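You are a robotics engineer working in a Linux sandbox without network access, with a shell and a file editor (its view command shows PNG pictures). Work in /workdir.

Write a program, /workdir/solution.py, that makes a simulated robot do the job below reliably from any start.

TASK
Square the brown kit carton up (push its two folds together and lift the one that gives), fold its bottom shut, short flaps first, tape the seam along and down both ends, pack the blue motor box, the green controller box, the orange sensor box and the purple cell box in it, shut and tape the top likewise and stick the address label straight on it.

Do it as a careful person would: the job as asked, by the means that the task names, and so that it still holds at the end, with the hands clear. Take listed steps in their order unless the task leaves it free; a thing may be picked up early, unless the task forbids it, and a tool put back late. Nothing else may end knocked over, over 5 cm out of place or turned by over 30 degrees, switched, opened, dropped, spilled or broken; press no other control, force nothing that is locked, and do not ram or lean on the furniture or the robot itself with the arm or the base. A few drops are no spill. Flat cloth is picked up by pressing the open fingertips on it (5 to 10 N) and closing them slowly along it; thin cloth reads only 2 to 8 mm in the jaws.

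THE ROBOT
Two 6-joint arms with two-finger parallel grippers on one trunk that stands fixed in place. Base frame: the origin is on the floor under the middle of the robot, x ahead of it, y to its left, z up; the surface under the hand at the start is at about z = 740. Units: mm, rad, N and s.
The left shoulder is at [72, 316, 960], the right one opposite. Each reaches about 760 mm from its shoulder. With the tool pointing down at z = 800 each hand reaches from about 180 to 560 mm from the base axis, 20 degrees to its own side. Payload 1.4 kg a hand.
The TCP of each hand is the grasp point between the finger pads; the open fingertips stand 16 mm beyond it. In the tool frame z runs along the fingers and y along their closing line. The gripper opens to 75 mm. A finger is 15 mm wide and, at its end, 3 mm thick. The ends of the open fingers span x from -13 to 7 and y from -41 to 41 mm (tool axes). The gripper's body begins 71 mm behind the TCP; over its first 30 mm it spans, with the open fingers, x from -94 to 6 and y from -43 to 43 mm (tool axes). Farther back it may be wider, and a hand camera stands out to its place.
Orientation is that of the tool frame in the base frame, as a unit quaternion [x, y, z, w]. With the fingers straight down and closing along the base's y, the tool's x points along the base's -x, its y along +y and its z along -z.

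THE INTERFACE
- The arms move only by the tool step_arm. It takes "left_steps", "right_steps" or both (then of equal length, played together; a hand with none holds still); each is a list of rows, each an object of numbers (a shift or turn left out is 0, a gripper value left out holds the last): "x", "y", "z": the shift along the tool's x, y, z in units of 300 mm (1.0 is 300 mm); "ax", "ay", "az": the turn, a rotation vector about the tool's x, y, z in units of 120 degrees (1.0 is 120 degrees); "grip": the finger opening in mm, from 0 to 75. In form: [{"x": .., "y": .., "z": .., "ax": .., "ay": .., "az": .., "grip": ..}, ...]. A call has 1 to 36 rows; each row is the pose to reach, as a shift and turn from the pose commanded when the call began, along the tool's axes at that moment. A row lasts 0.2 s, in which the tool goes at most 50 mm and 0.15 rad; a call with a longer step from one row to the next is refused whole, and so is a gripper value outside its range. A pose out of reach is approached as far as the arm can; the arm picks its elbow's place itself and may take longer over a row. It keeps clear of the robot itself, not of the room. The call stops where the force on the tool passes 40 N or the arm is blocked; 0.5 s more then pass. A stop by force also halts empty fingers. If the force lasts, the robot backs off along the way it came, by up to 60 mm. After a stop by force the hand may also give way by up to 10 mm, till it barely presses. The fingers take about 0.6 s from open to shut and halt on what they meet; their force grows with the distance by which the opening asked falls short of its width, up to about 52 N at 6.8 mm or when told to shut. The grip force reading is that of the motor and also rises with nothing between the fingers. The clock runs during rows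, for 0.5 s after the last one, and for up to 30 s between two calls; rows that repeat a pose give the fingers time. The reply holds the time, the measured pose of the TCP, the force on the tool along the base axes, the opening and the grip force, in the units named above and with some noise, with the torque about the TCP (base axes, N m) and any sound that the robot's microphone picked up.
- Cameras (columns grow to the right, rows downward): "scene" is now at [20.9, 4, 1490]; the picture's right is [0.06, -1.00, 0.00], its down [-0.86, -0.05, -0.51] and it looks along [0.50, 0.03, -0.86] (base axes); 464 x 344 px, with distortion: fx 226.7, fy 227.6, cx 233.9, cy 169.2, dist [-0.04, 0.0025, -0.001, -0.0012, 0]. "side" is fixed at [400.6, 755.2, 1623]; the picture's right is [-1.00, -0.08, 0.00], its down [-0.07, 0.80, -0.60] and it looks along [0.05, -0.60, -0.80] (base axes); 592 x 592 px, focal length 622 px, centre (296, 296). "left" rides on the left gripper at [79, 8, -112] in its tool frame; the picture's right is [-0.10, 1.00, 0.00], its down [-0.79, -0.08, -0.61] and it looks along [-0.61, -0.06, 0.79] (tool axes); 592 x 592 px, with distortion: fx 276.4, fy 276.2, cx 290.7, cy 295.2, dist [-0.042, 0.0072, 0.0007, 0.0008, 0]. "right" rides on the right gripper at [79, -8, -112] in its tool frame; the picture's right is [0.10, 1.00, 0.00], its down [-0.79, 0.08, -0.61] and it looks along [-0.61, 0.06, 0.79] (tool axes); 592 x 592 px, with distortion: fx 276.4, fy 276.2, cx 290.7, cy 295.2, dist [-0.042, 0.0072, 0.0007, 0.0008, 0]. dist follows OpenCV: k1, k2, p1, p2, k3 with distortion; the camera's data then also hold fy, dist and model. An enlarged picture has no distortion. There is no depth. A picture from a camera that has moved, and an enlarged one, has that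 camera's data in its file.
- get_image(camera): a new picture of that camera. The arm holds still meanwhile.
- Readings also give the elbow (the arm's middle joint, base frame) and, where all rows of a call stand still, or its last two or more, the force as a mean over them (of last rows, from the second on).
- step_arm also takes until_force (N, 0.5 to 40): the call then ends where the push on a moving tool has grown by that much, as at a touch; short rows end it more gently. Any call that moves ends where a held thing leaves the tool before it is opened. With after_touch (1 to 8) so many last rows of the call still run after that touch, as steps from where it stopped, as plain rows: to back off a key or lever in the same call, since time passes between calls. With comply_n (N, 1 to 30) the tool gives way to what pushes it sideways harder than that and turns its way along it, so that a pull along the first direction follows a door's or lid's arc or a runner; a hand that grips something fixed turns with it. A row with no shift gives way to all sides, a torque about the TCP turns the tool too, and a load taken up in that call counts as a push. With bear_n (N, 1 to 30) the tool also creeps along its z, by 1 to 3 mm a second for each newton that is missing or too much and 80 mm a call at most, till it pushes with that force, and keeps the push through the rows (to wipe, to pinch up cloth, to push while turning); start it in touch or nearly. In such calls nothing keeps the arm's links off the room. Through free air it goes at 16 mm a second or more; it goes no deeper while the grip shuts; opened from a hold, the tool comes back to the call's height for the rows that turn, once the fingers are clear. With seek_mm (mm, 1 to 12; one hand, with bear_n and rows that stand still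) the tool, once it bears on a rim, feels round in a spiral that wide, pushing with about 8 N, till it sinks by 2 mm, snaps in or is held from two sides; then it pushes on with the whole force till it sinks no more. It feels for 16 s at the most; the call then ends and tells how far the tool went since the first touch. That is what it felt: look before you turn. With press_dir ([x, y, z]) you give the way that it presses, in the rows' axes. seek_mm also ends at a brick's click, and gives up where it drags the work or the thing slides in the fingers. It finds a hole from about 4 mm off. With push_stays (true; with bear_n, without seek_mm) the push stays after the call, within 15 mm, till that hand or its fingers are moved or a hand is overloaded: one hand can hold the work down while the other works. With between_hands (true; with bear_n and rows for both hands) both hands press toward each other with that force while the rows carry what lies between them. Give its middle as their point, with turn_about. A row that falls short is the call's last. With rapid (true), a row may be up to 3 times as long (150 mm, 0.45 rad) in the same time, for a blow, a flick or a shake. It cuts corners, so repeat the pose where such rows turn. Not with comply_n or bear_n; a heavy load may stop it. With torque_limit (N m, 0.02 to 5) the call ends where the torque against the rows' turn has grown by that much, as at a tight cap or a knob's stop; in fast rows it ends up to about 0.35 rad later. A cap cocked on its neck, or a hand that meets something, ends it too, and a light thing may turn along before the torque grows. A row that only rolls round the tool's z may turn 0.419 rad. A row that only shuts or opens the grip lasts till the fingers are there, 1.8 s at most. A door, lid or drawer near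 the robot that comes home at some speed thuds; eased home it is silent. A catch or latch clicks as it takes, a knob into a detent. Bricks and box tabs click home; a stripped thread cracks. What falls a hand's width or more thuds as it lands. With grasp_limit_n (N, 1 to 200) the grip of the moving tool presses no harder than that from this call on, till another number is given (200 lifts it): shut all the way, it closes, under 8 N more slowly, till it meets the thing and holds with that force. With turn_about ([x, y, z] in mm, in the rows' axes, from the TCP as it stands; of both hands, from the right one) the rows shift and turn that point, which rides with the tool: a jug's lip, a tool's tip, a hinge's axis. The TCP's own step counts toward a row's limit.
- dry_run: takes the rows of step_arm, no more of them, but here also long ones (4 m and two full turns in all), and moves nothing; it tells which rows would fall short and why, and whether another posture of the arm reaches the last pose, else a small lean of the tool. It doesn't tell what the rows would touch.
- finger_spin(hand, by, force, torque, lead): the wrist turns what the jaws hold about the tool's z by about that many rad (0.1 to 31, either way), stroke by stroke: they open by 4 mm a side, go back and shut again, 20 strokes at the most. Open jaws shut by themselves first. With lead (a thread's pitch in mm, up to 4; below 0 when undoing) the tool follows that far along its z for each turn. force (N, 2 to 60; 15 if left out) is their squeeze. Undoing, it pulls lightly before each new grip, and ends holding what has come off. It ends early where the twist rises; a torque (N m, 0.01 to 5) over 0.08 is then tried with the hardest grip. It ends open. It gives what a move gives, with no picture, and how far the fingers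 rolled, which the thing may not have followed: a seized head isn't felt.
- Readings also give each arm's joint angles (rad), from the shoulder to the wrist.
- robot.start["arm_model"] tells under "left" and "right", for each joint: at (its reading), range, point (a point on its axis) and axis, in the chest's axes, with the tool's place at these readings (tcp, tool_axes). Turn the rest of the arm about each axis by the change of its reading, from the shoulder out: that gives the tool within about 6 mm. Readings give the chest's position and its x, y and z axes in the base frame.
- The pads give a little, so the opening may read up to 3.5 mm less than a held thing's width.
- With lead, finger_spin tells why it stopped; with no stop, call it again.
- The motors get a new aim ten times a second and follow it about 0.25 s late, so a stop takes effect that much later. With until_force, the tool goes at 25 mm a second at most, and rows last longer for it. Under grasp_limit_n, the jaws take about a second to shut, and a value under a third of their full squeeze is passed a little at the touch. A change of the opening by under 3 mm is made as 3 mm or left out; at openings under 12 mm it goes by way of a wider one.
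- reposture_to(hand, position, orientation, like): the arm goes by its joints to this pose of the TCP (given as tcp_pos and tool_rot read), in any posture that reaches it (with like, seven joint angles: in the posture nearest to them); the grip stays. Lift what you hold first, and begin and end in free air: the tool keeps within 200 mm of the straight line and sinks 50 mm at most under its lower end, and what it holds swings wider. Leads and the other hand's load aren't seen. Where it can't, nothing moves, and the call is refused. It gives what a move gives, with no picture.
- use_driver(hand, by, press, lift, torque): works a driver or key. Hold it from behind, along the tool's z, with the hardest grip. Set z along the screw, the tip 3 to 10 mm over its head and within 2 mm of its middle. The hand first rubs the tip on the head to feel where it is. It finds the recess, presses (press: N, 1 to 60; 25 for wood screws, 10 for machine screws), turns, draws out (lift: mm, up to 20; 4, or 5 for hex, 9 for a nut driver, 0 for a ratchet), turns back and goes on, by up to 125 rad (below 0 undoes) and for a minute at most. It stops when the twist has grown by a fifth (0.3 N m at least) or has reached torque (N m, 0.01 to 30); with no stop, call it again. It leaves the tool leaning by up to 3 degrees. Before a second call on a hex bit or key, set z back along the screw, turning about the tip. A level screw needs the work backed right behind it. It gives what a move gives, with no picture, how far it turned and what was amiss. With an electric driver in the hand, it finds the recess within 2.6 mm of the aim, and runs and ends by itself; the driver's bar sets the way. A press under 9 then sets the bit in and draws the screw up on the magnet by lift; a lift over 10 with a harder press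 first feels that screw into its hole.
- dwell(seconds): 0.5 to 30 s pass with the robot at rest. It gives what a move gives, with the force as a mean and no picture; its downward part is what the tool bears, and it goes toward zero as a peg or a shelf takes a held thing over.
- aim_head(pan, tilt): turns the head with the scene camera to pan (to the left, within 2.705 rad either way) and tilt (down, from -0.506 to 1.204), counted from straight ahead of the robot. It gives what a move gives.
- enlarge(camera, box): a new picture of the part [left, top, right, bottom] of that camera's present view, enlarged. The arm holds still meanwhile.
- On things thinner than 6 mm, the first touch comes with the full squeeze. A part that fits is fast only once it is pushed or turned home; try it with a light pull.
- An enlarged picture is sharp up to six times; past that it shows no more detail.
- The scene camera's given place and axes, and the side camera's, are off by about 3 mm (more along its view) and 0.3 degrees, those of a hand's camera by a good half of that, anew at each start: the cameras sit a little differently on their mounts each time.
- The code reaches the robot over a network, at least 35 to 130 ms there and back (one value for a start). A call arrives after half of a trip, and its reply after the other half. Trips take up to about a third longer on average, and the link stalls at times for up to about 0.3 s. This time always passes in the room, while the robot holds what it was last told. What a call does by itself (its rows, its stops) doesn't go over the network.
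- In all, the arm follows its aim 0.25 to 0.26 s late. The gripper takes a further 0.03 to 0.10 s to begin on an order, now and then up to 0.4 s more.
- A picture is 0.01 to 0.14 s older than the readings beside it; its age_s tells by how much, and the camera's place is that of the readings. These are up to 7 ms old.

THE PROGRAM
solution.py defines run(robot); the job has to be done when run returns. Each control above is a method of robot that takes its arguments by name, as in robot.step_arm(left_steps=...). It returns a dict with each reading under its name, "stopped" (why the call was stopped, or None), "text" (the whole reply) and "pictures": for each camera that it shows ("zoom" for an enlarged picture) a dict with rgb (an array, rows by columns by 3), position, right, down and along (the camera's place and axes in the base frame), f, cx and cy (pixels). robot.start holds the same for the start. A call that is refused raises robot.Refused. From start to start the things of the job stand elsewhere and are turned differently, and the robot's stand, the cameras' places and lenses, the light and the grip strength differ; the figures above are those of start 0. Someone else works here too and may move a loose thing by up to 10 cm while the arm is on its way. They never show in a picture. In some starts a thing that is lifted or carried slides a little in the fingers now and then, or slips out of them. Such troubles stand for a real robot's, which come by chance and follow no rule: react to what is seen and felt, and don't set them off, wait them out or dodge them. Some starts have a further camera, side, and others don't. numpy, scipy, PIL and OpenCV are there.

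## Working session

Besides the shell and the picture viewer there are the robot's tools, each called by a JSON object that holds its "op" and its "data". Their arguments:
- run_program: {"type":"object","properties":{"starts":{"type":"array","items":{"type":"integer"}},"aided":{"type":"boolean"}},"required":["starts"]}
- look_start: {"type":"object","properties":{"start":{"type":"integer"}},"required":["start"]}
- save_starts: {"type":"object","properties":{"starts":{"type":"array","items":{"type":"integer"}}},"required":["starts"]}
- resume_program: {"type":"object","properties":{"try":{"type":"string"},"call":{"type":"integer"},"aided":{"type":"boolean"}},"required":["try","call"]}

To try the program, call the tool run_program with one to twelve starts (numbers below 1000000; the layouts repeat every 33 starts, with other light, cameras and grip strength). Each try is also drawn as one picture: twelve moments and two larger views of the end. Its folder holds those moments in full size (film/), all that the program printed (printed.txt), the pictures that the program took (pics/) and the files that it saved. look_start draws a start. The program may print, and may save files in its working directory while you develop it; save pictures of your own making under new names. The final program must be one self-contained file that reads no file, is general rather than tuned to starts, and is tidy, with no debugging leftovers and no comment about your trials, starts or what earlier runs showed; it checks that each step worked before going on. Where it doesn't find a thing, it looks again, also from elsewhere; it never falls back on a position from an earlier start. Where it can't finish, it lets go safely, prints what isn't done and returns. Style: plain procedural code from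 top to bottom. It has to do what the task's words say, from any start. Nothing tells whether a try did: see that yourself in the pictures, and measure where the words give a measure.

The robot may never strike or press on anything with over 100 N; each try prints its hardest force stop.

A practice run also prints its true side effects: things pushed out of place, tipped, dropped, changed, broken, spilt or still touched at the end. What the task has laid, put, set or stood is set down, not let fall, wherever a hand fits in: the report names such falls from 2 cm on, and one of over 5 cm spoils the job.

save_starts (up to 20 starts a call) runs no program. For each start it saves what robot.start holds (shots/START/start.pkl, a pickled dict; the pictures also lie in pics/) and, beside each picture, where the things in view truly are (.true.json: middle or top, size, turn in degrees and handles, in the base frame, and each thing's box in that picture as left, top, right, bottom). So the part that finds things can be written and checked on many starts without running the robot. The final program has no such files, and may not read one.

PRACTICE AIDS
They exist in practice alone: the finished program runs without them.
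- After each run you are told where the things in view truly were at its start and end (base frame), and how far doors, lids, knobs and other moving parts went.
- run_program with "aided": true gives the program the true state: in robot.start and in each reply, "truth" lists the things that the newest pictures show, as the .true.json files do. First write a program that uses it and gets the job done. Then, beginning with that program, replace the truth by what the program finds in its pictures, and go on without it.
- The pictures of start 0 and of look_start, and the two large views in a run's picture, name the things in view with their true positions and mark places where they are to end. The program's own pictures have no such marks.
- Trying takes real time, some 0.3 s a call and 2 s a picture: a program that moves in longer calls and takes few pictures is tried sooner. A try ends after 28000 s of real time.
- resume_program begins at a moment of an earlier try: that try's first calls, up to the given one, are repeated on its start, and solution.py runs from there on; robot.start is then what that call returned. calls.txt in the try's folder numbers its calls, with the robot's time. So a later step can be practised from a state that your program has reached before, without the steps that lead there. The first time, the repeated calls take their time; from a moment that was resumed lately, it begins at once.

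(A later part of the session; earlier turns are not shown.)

View /workdir/v/a.png

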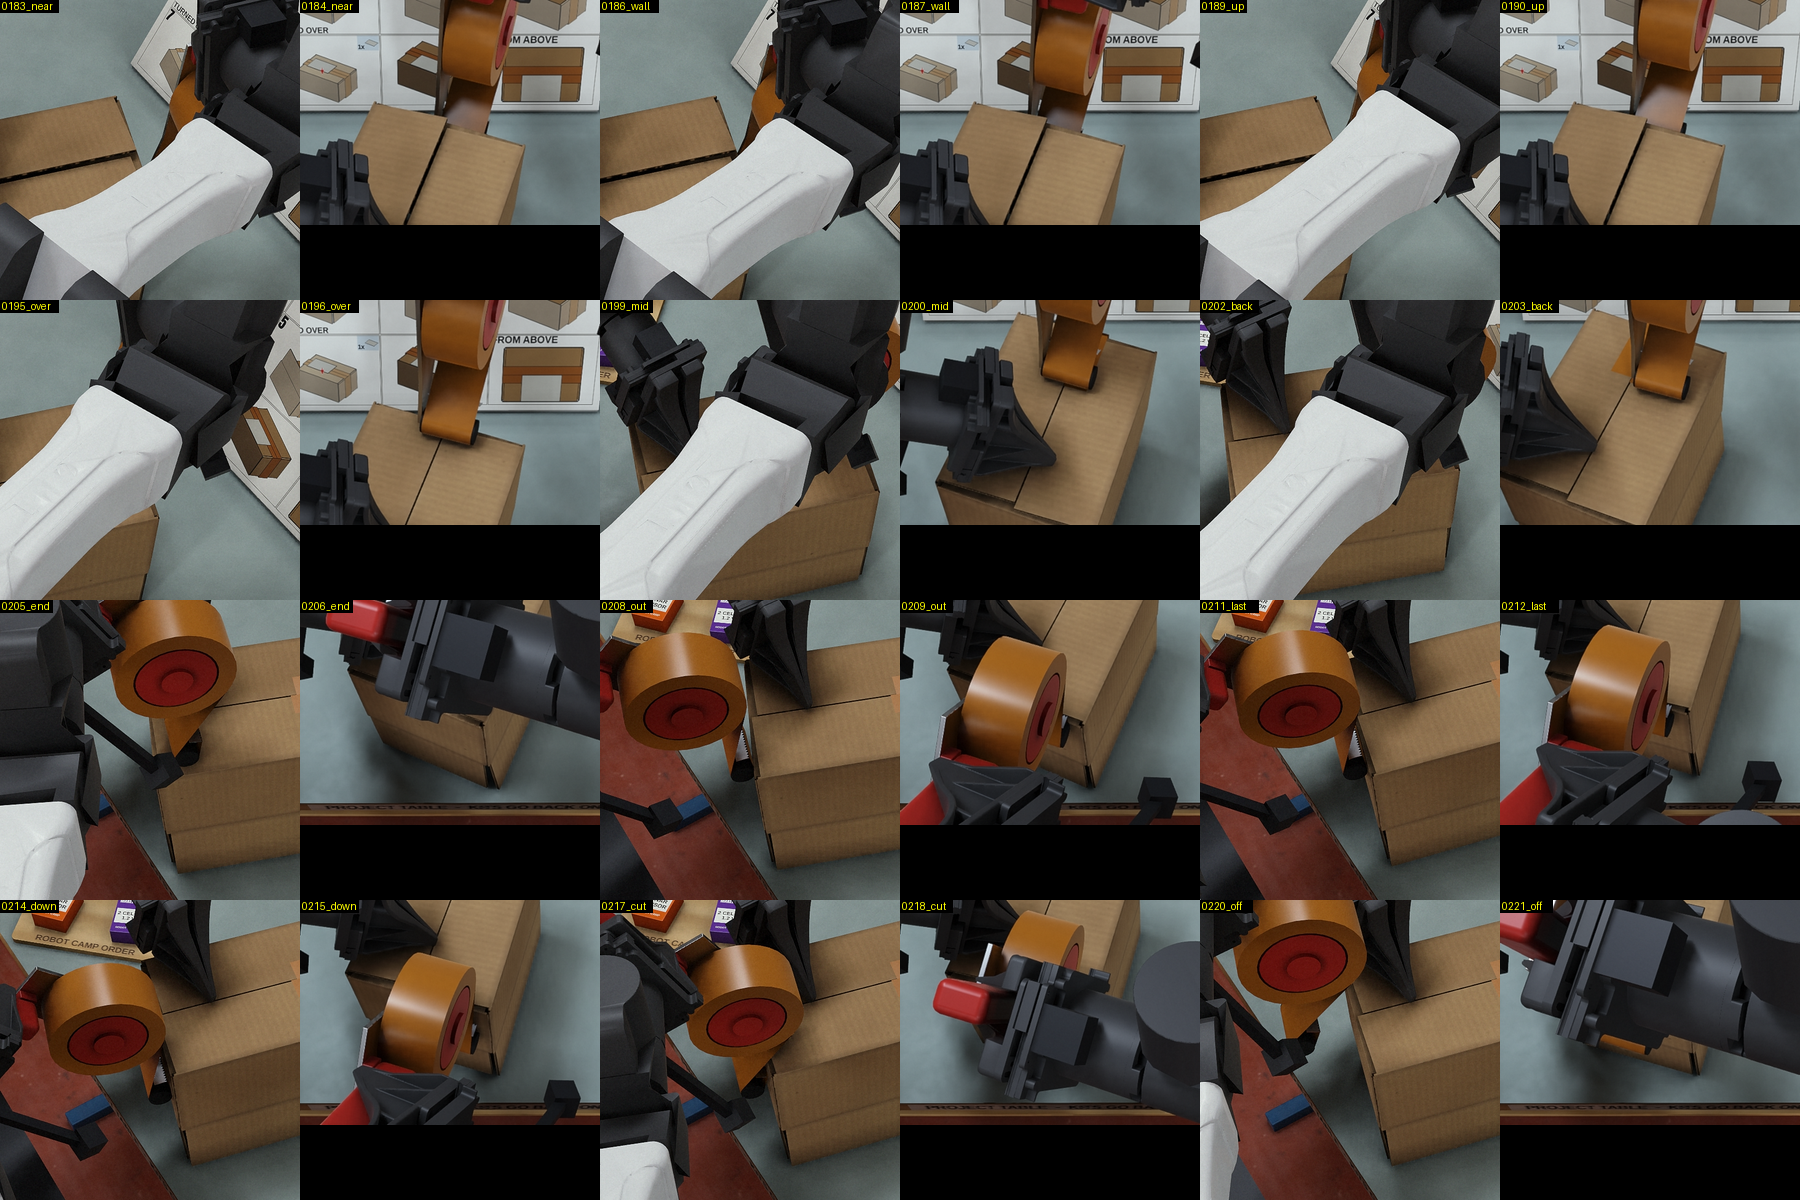

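```bash
cd /workdir && cat src/base.py src/clear.py
```

```text
import itertools
import math
import numpy as np
import cv2
from scipy.spatial.transform import Rotation

HANDS = ("left", "right")
SIDE = {"left": 1.0, "right": -1.0}
TABLE = 740.0
X, Y, Z = np.eye(3)
S = {}


class Trouble(Exception):
    """A step that cannot be finished."""


# ---------------------------------------------------------------- geometry

def vec(*a):
    return np.array(a, float)


def unit(v):
    v = np.asarray(v, float)
    return v / np.linalg.norm(v)


def spin(w):
    """The rotation by a rotation vector in rad."""
    return cv2.Rodrigues(np.asarray(w, float))[0]


def rot(axis, deg):
    return spin(unit(axis) * math.radians(deg))


def rotvec(R):
    return Rotation.from_matrix(R).as_rotvec()


def pose(p, R=np.eye(3)):
    T = np.eye(4)
    T[:3, :3] = R
    T[:3, 3] = p
    return T


def inv(T):
    return pose(-T[:3, :3].T @ T[:3, 3], T[:3, :3].T)


def at(T, p):
    return np.asarray(p, float) @ T[:3, :3].T + T[:3, 3]


def nudge(x):
    """A small change of pose from three shifts in mm and three turns in degrees."""
    return pose(x[:3], spin(np.radians(x[3:6])))


def shifted(T, d):
    return pose(T[:3, 3] + np.asarray(d, float), T[:3, :3])


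def turned(T, point, axis, deg):
    R = rot(axis, deg)
    return pose(point + R @ (T[:3, 3] - point), R @ T[:3, :3])


def tool_axes(z, x):
    """Tool orientation with the fingers along z and the hand camera toward x."""
    z = unit(z)
    y = unit(np.cross(z, x))
    return np.column_stack([np.cross(y, z), y, z])


def blend(A, B, t):
    w = rotvec(A[:3, :3].T @ B[:3, :3])
    return pose(A[:3, 3] + t * (B[:3, 3] - A[:3, 3]), A[:3, :3] @ spin(w * t))


def gap(A, B):
    return np.linalg.norm(A[:3, 3] - B[:3, 3]), np.linalg.norm(rotvec(A[:3, :3].T @ B[:3, :3]))


# ---------------------------------------------------------------- kinematics

LOW = vec(-2.583, -1.536, 0.035, -1.536, 0.035, -2.059)
HIGH = vec(3.019, 2.059, 3.054, 1.536, 3.107, 2.059)
WRIST = vec(-44.0, 0.0, -166.3)
UPPER, FORE, FORE_BEND, NECK = 264.0, math.hypot(60, 245), math.atan2(60, 245), 74.0
TIP = vec(-3.0, 0.0, 16.0)
STIFF = vec(80, 80, 80, 10, 11, 10)
FLEX = np.radians([0.06, 0.06, 0.06, 0.5, 0.5, 0.5])


def chain(hand, q):
    """Points and axes of the six joints, and the tool pose, for joint angles q."""
    s = SIDE[hand]
    points = np.array([[60, 0, 919], [80, 0, 960], [80, 0, 1224], [20, 0, 1469], [20, 0, 1543], [20, 0, 1543.0]])
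    points[:, 1] = 300 * s
    axes = np.array([-s * Z, Y, Y, Y, -s * X, Y])
    T = pose([64, 133.7 * s, 1543], np.column_stack([X, s * Z, -s * Y]))
    for i in range(5, -1, -1):
        R = spin(axes[i] * q[i])
        points[i + 1:] = (points[i + 1:] - points[i]) @ R.T + points[i]
        axes[i + 1:] = axes[i + 1:] @ R.T
        T = pose(R @ (T[:3, 3] - points[i]) + points[i], R @ T[:3, :3])
    return points, axes, T


def joints_for(hand, T):
    """Joint angles for a tool pose and their least distance from a limit in rad (below 0: out of reach)."""
    s = SIDE[hand]
    w = at(T, WRIST) - vec(60, 300 * s, 960)
    swing = math.atan2(w[1], w[0])
    c, n = math.cos(swing), math.sin(swing)
    R = np.array([[c, n, 0], [-n, c, 0], [0, 0, 1]]) @ T[:3, :3]
    z = R[:, 2]
    q5 = math.acos(max(-1, min(1, -s * z[1])))
    pitch = math.atan2(z[0], z[2])
    if pitch < -1.0:
        pitch += 2 * math.pi
    out = math.hypot(w[0], w[1]) - 20 - NECK * math.sin(pitch)
    up = w[2] - NECK * math.cos(pitch)
    d = math.hypot(out, up)
    bend = math.acos(max(-1, min(1, (d * d - UPPER ** 2 - FORE ** 2) / (2 * UPPER * FORE))))
    q2 = math.atan2(out, up) - math.atan2(FORE * math.sin(bend), UPPER + FORE * math.cos(bend))
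    q3 = bend + FORE_BEND
    ref = vec(math.cos(pitch), 0, -math.sin(pitch))
    q6 = math.atan2(-s * np.cross(ref, R[:, 0]) @ z, ref @ R[:, 0])
    q = vec(-s * swing, q2, q3, pitch - q2 - q3, q5, q6)
    margin = min((q - LOW).min(), (HIGH - q).min(), (UPPER + FORE - d) / 150)
    return q, margin


def weight_torque(hand, q):
    """What the arm's own weight does to each joint, in N m."""
    points, axes, T = chain(hand, q)
    centres = np.vstack([points[1], (points[1:4] + points[2:5]) / 2, points[4], at(T, [-27, 0, -101])])
    weights = vec(0, 13.7, 9.8, 4.4, 3.9, 7.2)
    total = np.cumsum(weights[::-1])[::-1]
    levers = np.cumsum((centres * weights[:, None])[::-1], 0)[::-1] - total[:, None] * points
    return (axes[:, 1] * levers[:, 0] - axes[:, 0] * levers[:, 1]) / 1000


def true_pose(hand, q, error=None):
    """Where the tool truly is at motor angles q; error holds the joints' zero errors and the arm's base error."""
    error = S["error"][hand] if error is None else error
    base = pose([60, 300 * SIDE[hand], 920])
    T = chain(hand, q + np.radians(error[:6]) + FLEX * weight_torque(hand, q))[2]
    return base @ nudge(error[6:12]) @ inv(base) @ T


def motor_joints(hand, T):
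    """Motor angles that put the tool truly at T, and their least distance from a limit."""
    error = S["error"][hand]
    base = pose([60, 300 * SIDE[hand], 920])
    q, margin = joints_for(hand, base @ inv(nudge(error[6:12])) @ inv(base) @ T)
    q = q - np.radians(error[:6]) - FLEX * weight_torque(hand, q)
    straight = 1 - math.cos(max(0.0, q[2] - FORE_BEND) / 2)
    return q, min(margin, (q - LOW).min(), (HIGH - q).min(), straight * 3.4)


def reach_margin(hand, poses):
    return min(motor_joints(hand, T)[1] for T in poses)


def tip_pose(point, R, tip=TIP):
    return pose(np.asarray(point, float) - R @ tip, R)


def give(hand, q, push, point):
    """How far each joint has to be wound up for the tool to exert push (N) at one of its points."""
    points, axes, T = chain(hand, q)
    return (axes * np.cross(at(T, point) - points, np.asarray(push, float))).sum(1) / 1000 * (1 / STIFF + FLEX)


def pressing(hand, T, push, point=TIP):
    """The pose to command so that the soft arm rests at T while it exerts push (N) at a point of the tool."""
    q = motor_joints(hand, T)[0]
    return true_pose(hand, q + give(hand, q, push, point))


def carrying(hand, q):
    """Motor angles that make up for the weight of what the hand holds."""
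    weight, point = S["load"].get(hand, (0.0, TIP))
    return q + give(hand, q, weight * Z, point) if weight else q


# ---------------------------------------------------------------- moving

def begin(robot):
    S["robot"] = robot
    S["reply"] = robot.start
    S["error"] = {h: np.zeros(12) for h in HANDS}
    S["load"], S["held"], S["things"] = {}, {}, {"table": [(pose([600, 0, TABLE - 50]), vec(450, 900, 50))]}
    S["sent"] = {h: read_pose(h) for h in HANDS}
    S["aim"] = {h: where(h) for h in HANDS}


def read_pose(hand):
    r = S["reply"]
    return pose(r[hand + "_tcp_pos"], Rotation.from_quat(r[hand + "_tool_rot"]).as_matrix())


def under_load(hand, q):
    """Motor angles q with the give of the links under what the hand is pressing on."""
    return q - FLEX * STIFF * (joints_for(hand, S["sent"][hand])[0] - q)


def where(hand):
    return true_pose(hand, under_load(hand, joints_for(hand, read_pose(hand))[0]))


def force(hand):
    return np.array(S["reply"][hand + "_wrist_force"], float)


def width(hand):
    return S["reply"][hand + "_width"]


def call(name, **args):
    r = getattr(S["robot"], name)(**args)
    if "left_tcp_pos" in r:
        S["reply"] = r
    return r


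def row_for(start, T, grip):
    D = inv(start) @ T
    row = dict(zip(("x", "y", "z"), map(float, D[:3, 3] / 300)))
    row.update(zip(("ax", "ay", "az"), map(float, rotvec(D[:3, :3]) / math.radians(120))))
    if grip is not None:
        row["grip"] = float(grip)
    return row


def move(paths, speed=200.0, turn=0.68, grips=None, hold=0, **options):
    """Takes the hands through their lists of poses together; tells why it stopped early, or None."""
    paths = {h: ([p] if isinstance(p, np.ndarray) and p.ndim == 2 else list(p)) for h, p in paths.items()}
    grips = grips or {}
    for h in grips:
        paths.setdefault(h, [S["aim"][h]])
    last = {h: S["aim"][h] for h in paths}
    aims = []
    for k in range(max(len(p) for p in paths.values())):
        goal = {h: p[min(k, len(p) - 1)] for h, p in paths.items()}
        gaps = [gap(last[h], goal[h]) for h in paths]
        n = max(1, math.ceil(max(max(d / speed, a / turn) for d, a in gaps) / 0.2 - 1e-6))
        aims += [{h: blend(last[h], goal[h], (i + 1) / n) for h in paths} for i in range(n)]
        last = goal
    aims += [last] * hold
    if speed > 225 or turn > 0.7:
        options["rapid"] = True
    rows = []
    for aim in aims:
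        solved = {h: motor_joints(h, T) for h, T in aim.items()}
        for h, (q, margin) in solved.items():
            if margin < 0:
                raise Trouble(f"the {h} hand can't reach {aim[h][:3, 3].round()} with joints {np.degrees(q).round()}")
        rows.append({h: chain(h, carrying(h, q))[2] for h, (q, margin) in solved.items()})
    first = 0
    while first < len(rows):
        end = first + 1
        while end < min(len(rows), first + 36) and all(gap(S["sent"][h], T)[1] < 2.0 for h, T in rows[end].items()):
            end += 1
        steps = {h + "_steps": [row_for(S["sent"][h], row[h], grips.get(h)) for row in rows[first:end]] for h in paths}
        reply = call("step_arm", **steps, **options)
        if reply["stopped"] or "as far as the arm can" in reply["text"]:
            for h in paths:
                S["sent"][h] = read_pose(h)
                S["aim"][h] = where(h)
            return reply["stopped"] or "out of reach"
        S["sent"].update(rows[end - 1])
        S["aim"].update(aims[end - 1])
        first = end
    return None


def settle(goals, within=1.5, tries=2):
    """Makes up for the joints' friction till the fingertips are at their goals."""
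    for _ in range(tries):
        off = {h: at(T, TIP) - at(where(h), TIP) for h, T in goals.items()}
        paths = {h: shifted(S["aim"][h], d * min(1.0, 8 / np.linalg.norm(d))) for h, d in off.items() if np.linalg.norm(d) > within}
        if not paths:
            return
        move(paths)


# ---------------------------------------------------------------- keeping clear

def hand_balls(opening):
    """Balls (x, y, z, radius in the tool frame) that mark out a hand."""
    balls = []
    for z, back, thick in ((16, -10, 3), (0, -22, 6), (-17, -40, 12), (-32, -60, 20), (-43, -96, 27), (-66, -96, 27)):
        balls += [(x, s * (opening / 2 + thick), z, 0) for s in (-1, 1) for x in np.linspace(back, 6, 1 + math.ceil((6 - back) / 26))]
    balls += [(x, y, -74, 10) for x in (-85, -57, -30, -3) for y in (-34, 0, 34)]
    balls += [(-44, 0, z, 31) for z in (-105, -135, -165, -185)]
    return np.array(balls + [(10, 0, -118, 8), (40, 0, -118, 8), (79, 0, -117, 23)], float)


def arm_balls(hand, T, opening):
    """Balls in the base frame that mark out an arm with its tool at T."""
    points, own = chain(hand, joints_for(hand, T)[0])[0], hand_balls(opening)
    links = [np.column_stack([np.linspace(points[i], points[i + 1], n), np.full(n, r)]) for i, n, r in ((1, 7, 45), (2, 7, 42), (3, 3, 36))]
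    own = np.vstack([own, S["held"].get(hand, np.zeros((0, 4)))])
    return np.vstack([np.column_stack([at(T, own[:, :3]), own[:, 3]]), *links])


def distance(balls, blocks):
    """The least distance from balls to blocks (pose, half size, and the radius of their upright edges)."""
    least = 1000.0
    for T, half, *radius in blocks:
        r = radius[0] if radius else 0.0
        d = np.abs((balls[:, :3] - T[:3, 3]) @ T[:3, :3]) - half + (r, r, 0)
        d = np.column_stack([np.linalg.norm(np.maximum(d[:, :2], 0), axis=1) + np.minimum(d[:, :2].max(1), 0) - r, d[:, 2]])
        least = min(least, (np.linalg.norm(np.maximum(d, 0), axis=1) + np.minimum(d.max(1), 0) - balls[:, 3]).min())
    return least


def between(a, b):
    return (np.linalg.norm(a[:, None, :3] - b[None, :, :3], axis=2) - a[:, 3:] - b[:, 3]).min()


def room(hand, poses, opening=None, but=()):
    """How near an arm comes to the things on the table, but for some, at these poses."""
    opening = width(hand) if opening is None else opening
    return distance(np.vstack([arm_balls(hand, T, opening) for T in poses]), [b for name, t in S["things"].items() if name not in but for b in t])


def route(hand, B, opening):
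    """Poses on a way by the joints to B, with the arm raised as far as the things in between need."""
    a, b = motor_joints(hand, S["aim"][hand])[0], motor_joints(hand, B)[0]
    enough = min(25, room(hand, [S["aim"][hand]], opening), room(hand, [B], opening)) - 3
    best = -1000, [B]
    for lifts in sorted(itertools.product((0, 0.15, 0.3, 0.5), repeat=2), key=sum):
        raised = [np.clip(q + lift * vec(0, -0.7, -0.6, 0.5, 0, 0), np.minimum(q, LOW + 0.15), np.maximum(q, HIGH - 0.15))
                  for q, lift in zip((a, b), lifts)]
        stops = [a, *raised, b]
        path = [true_pose(hand, p + (q - p) * t) for p, q in zip(stops, stops[1:])
                for t in np.linspace(0, 1, 1 + math.ceil(np.abs(q - p).max() / 0.11))[1:]][:-1] + [B]
        if reach_margin(hand, path) >= 0:
            best = max(best, (room(hand, path, opening), path), key=lambda c: c[0])
            if best[0] >= enough:
                break
    if best[0] < enough: print('tight route',hand,best[0],enough)
    return best[1]


def travel(goals, grips=None, **options):
    """A quick move through free air; where the arms would meet on the way, one goes after the other."""
    opening = {h: max(width(h), (grips or {}).get(h, 0)) for h in HANDS}
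    paths = {h: route(h, T, opening[h]) for h, T in goals.items()}
    plans = [[paths]]
    if len(paths) == 2:
        plans += [[{h: paths[h]} for h in order] for order in (HANDS, HANDS[::-1])]

    def apart(plan):
        now, least = dict(S["aim"]), 30.0
        for part in plan:
            for k in range(max(map(len, part.values()))):
                now.update({h: p[min(k, len(p) - 1)] for h, p in part.items()})
                least = min(least, between(*(arm_balls(h, now[h], opening[h]) for h in HANDS)))
        return least

    for part in max(plans, key=apart):
        stop = move(part, speed=380, turn=1.2, grips=grips, **options)
        if stop:
            return stop
```

```bash
cd /workdir && cat src/see.py src/cal.py src/carton.py
```

```text
# ---------------------------------------------------------------- cameras

def camera_pose(pic):
    R = np.column_stack([pic["right"], pic["down"], pic["along"]])
    return pose(pic["position"], Rotation.from_matrix(R).as_matrix())


def picture(camera, points=None):
    """A new picture with its camera's true pose under "C"; with points, an enlargement round them."""
    if points is None:
        pic = dict(call("get_image", camera=camera)["pictures"][camera])
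    else:
        whole = S["lens"][camera]
        C = where(camera) @ S["mount"][camera] if camera in HANDS else whole["C"]
        px = project(whole, C, points)
        h, w = whole["rgb"].shape[:2]
        middle, half = (px.min(0) + px.max(0)) / 2, min(0.5, max(1 / 12, (np.ptp(px, axis=0) / (w, h)).max() / 2)) * vec(w, h)
        middle = np.clip(middle, half, (w, h) - half)
        box = [int(round(v)) for v in (*(middle - half), *(middle + half))]
        pic = dict(call("enlarge", camera=camera, box=box)["pictures"]["zoom"])
    if camera in HANDS:
        pic["q"] = under_load(camera, joints_for(camera, camera_pose(pic) @ inv(S["given mount"][camera]))[0])
        pic["C"] = true_pose(camera, pic["q"]) @ S["mount"][camera]
    else:
        pic["C"] = camera_pose(pic) @ S["mount"][camera]
    if points is None:
        S["lens"][camera] = pic
    return pic


def project(pic, C, points):
    """Pixels of base-frame points in a picture taken from camera pose C."""
    p = (np.asarray(points, float) - C[:3, 3]) @ C[:3, :3]
    depth = np.maximum(p[..., 2], 1.0)
    a, b = np.clip(p[..., 0] / depth, -2, 2), np.clip(p[..., 1] / depth, -2, 2)
    k1, k2, p1, p2, k3 = pic.get("dist", np.zeros(5))
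    r = a * a + b * b
    a, b = a * k + 2 * p1 * a * b + p2 * (r + 2 * a * a), b * k + p1 * (r + 2 * b * b) + 2 * p2 * a * b
    return np.stack([pic["cx"] - 0.5 + pic["f"] * a, pic["cy"] - 0.5 + pic.get("fy", pic["f"]) * b], -1)


def rays(pic, C, pixels):
    K = np.array([[pic["f"], 0, pic["cx"] - 0.5], [0, pic.get("fy", pic["f"]), pic["cy"] - 0.5], [0, 0, 1]])
    p = cv2.undistortPoints(np.asarray(pixels, float).reshape(-1, 1, 2), K, np.asarray(pic.get("dist", np.zeros(5)), float))[:, 0]
    return np.column_stack([p, np.ones(len(p))]) @ C[:3, :3].T


def on_plane(pic, C, pixels, height):
    d = rays(pic, C, pixels)
    return C[:3, 3] + d * ((height - C[2, 3]) / np.minimum(d[:, 2], -1e-3))[:, None]


def plan_view(pic, image, height, area, step=2.0):
    """An image of a picture laid out on a level plane: rows go along x, columns along y."""
    x, y = np.meshgrid(np.arange(area[0], area[1], step), np.arange(area[2], area[3], step), indexing="ij")
    px = project(pic, pic["C"], np.stack([x, y, np.full_like(x, height)], -1)).astype(np.float32)
    return cv2.remap(np.asarray(image, np.float32), px[..., 0], px[..., 1], cv2.INTER_LINEAR)


def find_rectangle(pic, likeness, height, size, yaws, area, step=2.0, rim=8.0):
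    """The best place and turn for a level rectangle that is alike inside and unlike round it, and its score."""
    view = plan_view(pic, likeness, height, area, step)
    n = int((np.hypot(*size) / 2 + 2 * rim) / step)
    x, y = np.meshgrid(np.arange(-n, n + 1) * step, np.arange(-n, n + 1) * step, indexing="ij")
    best = None, -1.0
    for yaw in yaws:
        c, s = math.cos(math.radians(yaw)), math.sin(math.radians(yaw))
        out = np.maximum(np.abs(c * x + s * y) - size[0] / 2, np.abs(c * y - s * x) - size[1] / 2)
        inside, ring = np.clip(0.5 - out / step, 0, 1), np.clip(0.5 - (out - rim) / step, 0, 1)
        ring = ring - inside
        score = cv2.filter2D(view, -1, inside / inside.sum() - 0.5 * ring / ring.sum(), borderType=cv2.BORDER_CONSTANT)
        i, j = np.unravel_index(score.argmax(), score.shape)
        if score[i, j] > best[1]:
            best = pose([area[0] + i * step, area[2] + j * step, height], rot(Z, yaw)), float(score[i, j])
    return best


# ---------------------------------------------------------------- fitting models to pictures

CORNERS = np.array([[a, b, c] for a in (-1, 1) for b in (-1, 1) for c in (-1, 1)], float)


def brownness(pic):
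    if "brown" not in pic:
        rgb = cv2.GaussianBlur(np.asarray(pic["rgb"], np.float32), (0, 0), 0.7)
        pic["light"] = rgb.sum(2)
        pic["brown"] = (rgb[..., 1] - rgb[..., 2]) / (pic["light"] + 40)
    return pic["brown"]


def sample(image, pixels):
    p = np.asarray(pixels, np.float32)
    return cv2.remap(image, p[..., 0], p[..., 1], cv2.INTER_LINEAR, borderMode=cv2.BORDER_REPLICATE)


def outline(pic, C, blocks, spacing=6.0):
    """Points on the outline of some blocks (pose, half size): block, place in it, pixel, outward normal."""
    h, w = pic["rgb"].shape[:2]
    mask = np.zeros((2 * h, 2 * w), np.uint8)
    which, local, ahead, middle = [], [], [], []
    for k, (T, half) in enumerate(blocks):
        corners = CORNERS * half
        if ((at(T, corners) - C[:3, 3]) @ C[:3, 2]).min() < 30:
            continue
        px = project(pic, C, at(T, corners))
        hull = cv2.convexHull(px.astype(np.float32), returnPoints=False)[:, 0]
        rim = []
        for a, b in zip(hull, np.roll(hull, -1)):
            n = int(min(200, np.linalg.norm(px[a] - px[b]) / spacing))
            rim.append(corners[a] + np.linspace(0, 1, 6)[:, None] * (corners[b] - corners[a]))
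            if n:
                p = corners[a] + ((np.arange(n) + 0.5) / n)[:, None] * (corners[b] - corners[a])
                which += [k] * n
                local.append(p)
                ahead.append(at(T, p + unit(corners[b] - corners[a])))
                middle += [px.mean(0)] * n
        cv2.fillPoly(mask, [np.int32((project(pic, C, at(T, np.vstack(rim))) * 2 + 0.5) * 8)], 1, shift=3)
    if not which:
        return np.zeros(0, int), np.zeros((0, 3)), np.zeros((0, 2)), np.zeros((0, 2))
    which, local = np.array(which), np.vstack(local)
    px = project(pic, C, place(blocks, which, local))
    along = project(pic, C, np.vstack(ahead)) - px
    normal = along[:, ::-1] * (1, -1) / (np.linalg.norm(along, axis=1, keepdims=True) + 1e-9)
    normal *= np.sign(((px - np.array(middle)) * normal).sum(1, keepdims=True))
    keep = (px > 3).all(1) & (px < (w - 4, h - 4)).all(1)
    for d in (1.2, 4, 8):
        probe = np.clip(np.int32((px + d * normal) * 2 + 1), 0, (2 * w - 1, 2 * h - 1))
        keep &= mask[probe[:, 1], probe[:, 0]] == 0
    return which[keep], local[keep], px[keep], normal[keep]


def place(blocks, which, local):
    T = np.array([b[0] for b in blocks])[which]
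    return np.einsum("nij,nj->ni", T[:, :3, :3], local) + T[:, :3, 3]


def brown_edges(pic, px, normal, reach):
    """How far along each normal the brown card ends, and whether that edge was seen."""
    steps = np.arange(-reach - 5, reach + 5.01, 0.5)
    line = px[:, None] + steps[None, :, None] * normal[:, None]
    brown, light = sample(brownness(pic), line), sample(pic["light"], line)
    drop = brown[:, 7:-13] - brown[:, 13:-7]
    drop = np.where((light[:, 20:] > 0.5 * light[:, :-20]) & (brown[:, :-20] - brown[:, 20:] > 0.04), drop, 0)
    s = steps[10:-10]
    best = (drop * np.exp(-0.5 * (s / reach) ** 2)).argmax(1)
    near = np.abs(s[None] - s[best][:, None]) <= 1.5
    weight = np.where(near, np.maximum(drop - 0.6 * drop[np.arange(len(px)), best][:, None], 0), 0) + 1e-9 * near
    return (weight * s).sum(1) / weight.sum(1), drop[np.arange(len(px)), best] > 0.025


def fit(pics, build, x, sigma, reaches, guess=None, edges=brown_edges):
    """Fits numbers x, each good to about sigma, so that the blocks that build(x) gives with the camera poses
    lie on the edges in the pictures. Gives x, and for each picture how many outline points agree of how many."""
    start, x, sigma = np.array(x, float), np.array(x if guess is None else guess, float), np.array(sigma, float)
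    for reach in reaches:
        cameras, blocks = build(x)
        found = []
        for pic, C in zip(pics, cameras):
            which, local, px, normal = outline(pic, C, blocks)
            shift, seen = edges(pic, px, normal, reach) if len(px) else (np.zeros(0), np.zeros(0, bool))
            found.append((which[seen], local[seen], (px + shift[:, None] * normal)[seen], normal[seen], len(px)))

        def misses(x):
            cameras, blocks = build(x)
            return np.concatenate([((project(pic, C, place(blocks, f[0], f[1])) - f[2]) * f[3]).sum(1)
                                   for pic, C, f in zip(pics, cameras, found)])

        r = misses(x)
        J = np.column_stack([(misses(x + d) - r) / 0.01 for d in np.diag(sigma) * 0.01])
        step = np.zeros(len(x))
        for scale in (reach / 2, reach / 3, reach / 4, reach / 5):
            weight = 0.3 / max(1.0, reach / 6) ** 2 / (1 + ((r + J @ step) / max(scale, 0.6)) ** 2)
            step = -np.linalg.solve(J.T @ (J * weight[:, None]) + np.eye(len(x)), J.T @ (weight * r) + (x - start) / sigma)
        x = x + step * sigma
    parts = np.split(np.abs(misses(x)), np.cumsum([len(f[0]) for f in found])[:-1])
    return x, [(int((p < 1.5).sum()), f[4]) for p, f in zip(parts, found)]


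# ---------------------------------------------------------------- the carton

CARD, LONG, SHORT, HIGH_WALL = 3.5, 220.0, 150.0, 101.0
WALLS = ("front", "right", "back", "left")


def panels(T, angle, flaps=None):
    """The carton's twelve panels. T lies under the middle of its front wall, x along it, z into the carton;
    angle is that between the walls; flaps holds the angle by which each (wall, end) is folded in."""
    hinge = T @ pose([-LONG / 2, 0, CARD])
    blocks = {}
    for wall, length, turn in zip(WALLS, (LONG, SHORT) * 2, (angle, 180 - angle) * 2):
        middle = hinge @ pose([length / 2, 0, -CARD / 2])
        blocks[wall] = middle, vec(length / 2, HIGH_WALL / 2, CARD / 2)
        inset, reach = (0.0, 77.0) if length == LONG else (CARD, 69.0)
        for end in (-1, 1):
            crease = middle @ pose([0, end * (HIGH_WALL / 2 - inset), 0], rot(X, end * (flaps or {}).get((wall, end), 0.0)))
            blocks[wall, end] = crease @ pose([0, end * (inset + reach / 2), 0]), vec(length / 2 - 3, reach / 2, CARD / 2)
        hinge = hinge @ pose([length, 0, 0], rot(Y, -turn))
    return blocks


# ---------------------------------------------------------------- learning where the hands truly are

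PARK = {h: pose([230, 440 * SIDE[h], 960], tool_axes(-Z, -X)) for h in HANDS}


def on_table(x):
    return pose([x[0], x[1], TABLE], rot(Z, x[2]))


def table_numbers(T):
    return vec(T[0, 3], T[1, 3], math.degrees(math.atan2(T[1, 0], T[0, 0])))


def find_flat_carton():
    """The pose of the flat carton, and the picture that shows it."""
    for pan, tilt in ((0.0, 1.04), (0.2, 0.95), (-0.2, 1.15)):
        call("aim_head", pan=pan, tilt=tilt)
        pic = picture("scene")
        brown = np.clip((brownness(pic) - 0.04) / 0.04, 0, 1)
        T, score = find_rectangle(pic, brown, TABLE + 9, (370, 250), range(-135, -44, 3), (150, 800, -450, 450), 4.0, 12.0)
        if score < 0.6:
            continue
        pic = picture("scene", at(T, CORNERS * (215, 160, 0)))
        x, agree = fit([pic], lambda x: ([pic["C"]], list(panels(on_table(x), 2).values())),
                       table_numbers(T @ pose([-75, 0, 0])), (15, 15, 4), (14, 8, 5, 3))
        if agree[0][0] > 0.3 * agree[0][1]:
            return on_table(x), pic
    raise Trouble("I can't find the flat carton")


def viewpoints(hand, target, count):
    """Poses in widely different postures from which the hand's camera sees a point."""
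    s, choices = SIDE[hand], []
    for x, y, z, roll in itertools.product((220, 300, 380, 460), (150, 230, 310), (960, 1030), range(0, 360, 20)):
        eye = vec(x, s * y, z)
        R = tool_axes(target - eye, rot(Z, roll) @ X) @ rot(Y, 25)
        T = pose(eye - R @ vec(79, 0, -112), R)
        q, margin = motor_joints(hand, T)
        body = at(T, [[0, 41, 16], [0, -41, 16], [100, 0, -112], [-94, 0, -90], WRIST])
        clear = body[:, 2].min() > 845 and (s * body[:, 1]).min() > 35 and 185 < body[:, 0].min() and body[:, 0].max() < 570
        if margin > 0.15 and q[1] > 0.1 and q[2] < 2.3 and clear and np.linalg.norm(target - eye) < 450:
            choices.append((q * (1, 1, 1, 1, 1.5, 0.6), T))
    if len(choices) < count:
        raise Trouble("the carton is out of the hands' sight")
    chosen = [min(choices, key=lambda c: c[0][5])]
    while len(chosen) < count:
        chosen.append(max(choices, key=lambda c: min(np.linalg.norm(c[0] - d[0]) for d in chosen)))
    return [T for _, T in sorted(chosen, key=lambda c: c[0][5])]


def fingertip_pixel(light, guess):
    u, v = np.int32(np.round(guess))
    big = cv2.resize(light[v - 16:v + 24, u - 16:u + 16], None, fx=4, fy=4, interpolation=cv2.INTER_CUBIC)
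    dark, bright = np.percentile(big[-24:], 15), np.median(big[:40])
    parts = cv2.connectedComponents(np.uint8(big < (dark + bright) / 2))[1]
    rows, columns = np.nonzero(parts == np.bincount(parts[-1], parts[-1] > 0).argmax())
    if bright < 1.5 * dark + 20 or rows.min() < 4:
        return guess
    return vec(u - 16.4 + columns[rows < rows.min() + 6].mean() / 4, v - 16.5 + rows.min() / 4)


def camera_mount(hand, pics):
    """Where the camera sits on the hand, from where it sees the open fingertips."""
    M, tips = S["given mount"][hand], np.array([[6.2, -39.15, 16], [6.2, 39.15, 16]])
    light = np.sort([np.asarray(p["rgb"], np.float32).sum(2) for p in pics], 0)[-2]
    guess = project(pics[0], M, tips)
    seen = np.array([fingertip_pixel(light, g) for g in guess])
    J = np.column_stack([(project(pics[0], shifted(M, d), tips) - guess).ravel() for d in np.eye(3)])
    return shifted(M, np.linalg.solve(J.T @ J + np.eye(3) * 0.05, J.T @ (seen - guess).ravel()))


def solve_errors(carton, scene, pics):
    """Fits the arms' errors, the head camera's error and the carton's place to the pictures of the carton."""
    mounts = {h: camera_mount(h, pics[h]) for h in HANDS}
    arm = [1.0, 1.5, 1.5, 3.5, 2.5, 3.5, 10, 10, 7, 0.4, 0.4, 0.05] + [0.7] * 3 + [0.17] * 3

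    def mount(hand, x):
        return pose(TIP) @ nudge(x[12:18]) @ pose(-TIP) @ mounts[hand]

    def cameras(hand, x):
        return [true_pose(hand, p["q"], x[:12]) @ mount(hand, x) for p in pics[hand]]

    flat = list(panels(carton, 2).values())
    first = [fit(pics[h], lambda x: (cameras(h, x), flat), np.zeros(18), arm, (40, 30, 20, 12, 8))[0] for h in HANDS]
    x, agree = fit([scene] + pics["left"] + pics["right"],
                   lambda x: ([scene["C"] @ nudge(x[3:9])] + cameras("left", x[9:27]) + cameras("right", x[27:]),
                              list(panels(on_table(x), 2).values())),
                   np.r_[table_numbers(carton), np.zeros(42)], [8, 8, 2, 3, 3, 6, 0.3, 0.3, 0.3] + arm * 2, (6, 4, 3, 3),
                   np.r_[table_numbers(carton), np.zeros(6), first[0], first[1]])
    good = np.array([a > 0.3 * n for a, n in agree[1:]])
    if min(part.mean() for part in np.split(good, 2)) < 0.7:
        return None
    S["mount"]["scene"] = S["mount"]["scene"] @ nudge(x[3:9])
    S["lens"]["scene"]["C"] = camera_pose(S["lens"]["scene"]) @ S["mount"]["scene"]
    for h, part in zip(HANDS, (x[9:27], x[27:])):
        S["error"][h], S["mount"][h] = part[:12], mount(h, part)
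        S["aim"][h] = true_pose(h, joints_for(h, S["sent"][h])[0])
    return on_table(x)


def calibrate():
    """Looks at the flat carton with every camera; gives the carton's pose."""
    start = S["robot"].start["pictures"]
    S["given mount"] = {h: inv(read_pose(h)) @ camera_pose(start[h]) for h in HANDS}
    S["mount"] = dict(S["given mount"], scene=np.eye(4))
    S["lens"] = {h: start[h] for h in HANDS}
    for _ in range(3):
        travel(PARK, grips={h: 75 for h in HANDS})
        carton, scene = find_flat_carton()
        views = {h: viewpoints(h, at(carton, [75, 0, 0]), 5) for h in HANDS}
        pics = {h: [] for h in HANDS}
        for k in range(5):
            travel({h: views[h][k] for h in HANDS}, hold=2)
            for h in HANDS:
                pics[h].append(picture(h))
        note("calibration", (carton, scene, pics))
        carton = solve_errors(carton, scene, pics)
        if carton is not None:
            return carton
    raise Trouble("the hands' cameras don't agree on where the carton is")


# ---------------------------------------------------------------- finding the squared carton

STANCES = {"lying": 0, "bottom up": -90, "bottom away": 180, "upright": 90}
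SHORT_FLAPS, LONG_FLAPS = ("left", "right"), ("front", "back")
BOTTOM, TOP = -1, 1


def carton_pose(stance, x):
    """The pose of the carton's middle from its x, y, turn and the angle between its walls."""
    lying = CARD + SHORT / 2 * math.sin(math.radians(x[3]))
    height = {"bottom up": HIGH_WALL / 2 + 77, "upright": (HIGH_WALL + CARD) / 2}.get(stance, lying)
    return pose([x[0], x[1], TABLE + height], rot(Z, x[2]) @ rot(X, STANCES[stance]))


def tube(stance, x, flaps=None):
    a = math.radians(x[3])
    foot = pose([-SHORT / 2 * math.cos(a), 0, -CARD - SHORT / 2 * math.sin(a)])
    return panels(carton_pose(stance, x) @ foot, x[3], S["flaps"] if flaps is None else flaps)


def carton_is(stance, x):
    S["things"]["carton"] = list(tube(stance, x).values())


def silhouette(pic, blocks, scale):
    mask = np.zeros([n // scale for n in pic["rgb"].shape[:2]], np.uint8)
    for px in project(pic, pic["C"], np.array([at(T, CORNERS * half) for T, half in blocks])):
        cv2.fillConvexPoly(mask, cv2.convexHull(np.int32(((px + 0.5) / scale - 0.5) * 8)), 1, shift=3)
    return mask > 0


def climb(score, x, steps, rounds=4):
    """Climbs to the best score near x with ever finer steps."""
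    x, best = np.array(x, float), score(x)
    for size in 0.5 ** np.arange(rounds):
        for _ in range(12):
            before = best
            for d in np.diag(steps)[np.flatnonzero(steps)] * size:
                for trial in (x + d, x - d):
                    value = score(trial)
                    if value > best:
                        x, best = trial, value
                        break
            if best == before:
                break
    return x, best


def match_carton(pic, stance, x, rigid, widely):
    """The carton's numbers that fit a picture's brown best, and the share of its outline that is seen there."""
    h, w = pic["rgb"].shape[:2]
    brown = cv2.resize(np.clip((brownness(pic) - 0.055) / 0.015, -1, 1), (w // 2, h // 2), interpolation=cv2.INTER_AREA)

    def score(x):
        return brown[silhouette(pic, tube(stance, x).values(), 2)].sum() if 5 < x[3] < 136 else -1e9

    starts = [np.array(x, float)]
    if widely:
        starts += [x + vec(a, b, c, 0) for a in (-70, 70) for b in (-70, 70) for c in (-40, 0, 40)]
    x = max((climb(score, s, (16, 16, 8, 0 if rigid else 12), 3) for s in starts), key=lambda c: c[1])[0]
    x, agree = fit([pic], lambda x: ([pic["C"]], list(tube(stance, x).values())), x, (10, 10, 5, 0.3 if rigid else 8), (8, 5, 3, 3))
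    return x, agree[0][0] / max(1, agree[0][1])


def find_carton(stance, x, others=(), rigid=False):
    """Looks for the carton, which should be near x; gives its stance and its numbers."""
    travel(PARK)
    for tilt, span in ((1.04, 230), (0.95, 400), (1.15, 400)):
        if span > 230:
            call("aim_head", pan=0.0, tilt=tilt)
            picture("scene")
        pic = picture("scene", vec(x[0], x[1], TABLE + 110) + CORNERS * (span - 40, span, 110))
        note("carton", (pic, stance, x, dict(S["flaps"])))
        found = [(*match_carton(pic, stance, x, rigid, span > 230), stance)]
        if found[0][1] < 0.7:
            found += [(*match_carton(pic, s, x, rigid, True), s) for s in (stance, *others)]
        x2, share, stance2 = max(found, key=lambda f: f[1])
        report(stance2, x2, share)
        if share > 0.5:
            carton_is(stance2, x2)
            return stance2, x2
    raise Trouble("I can't find the carton")
```

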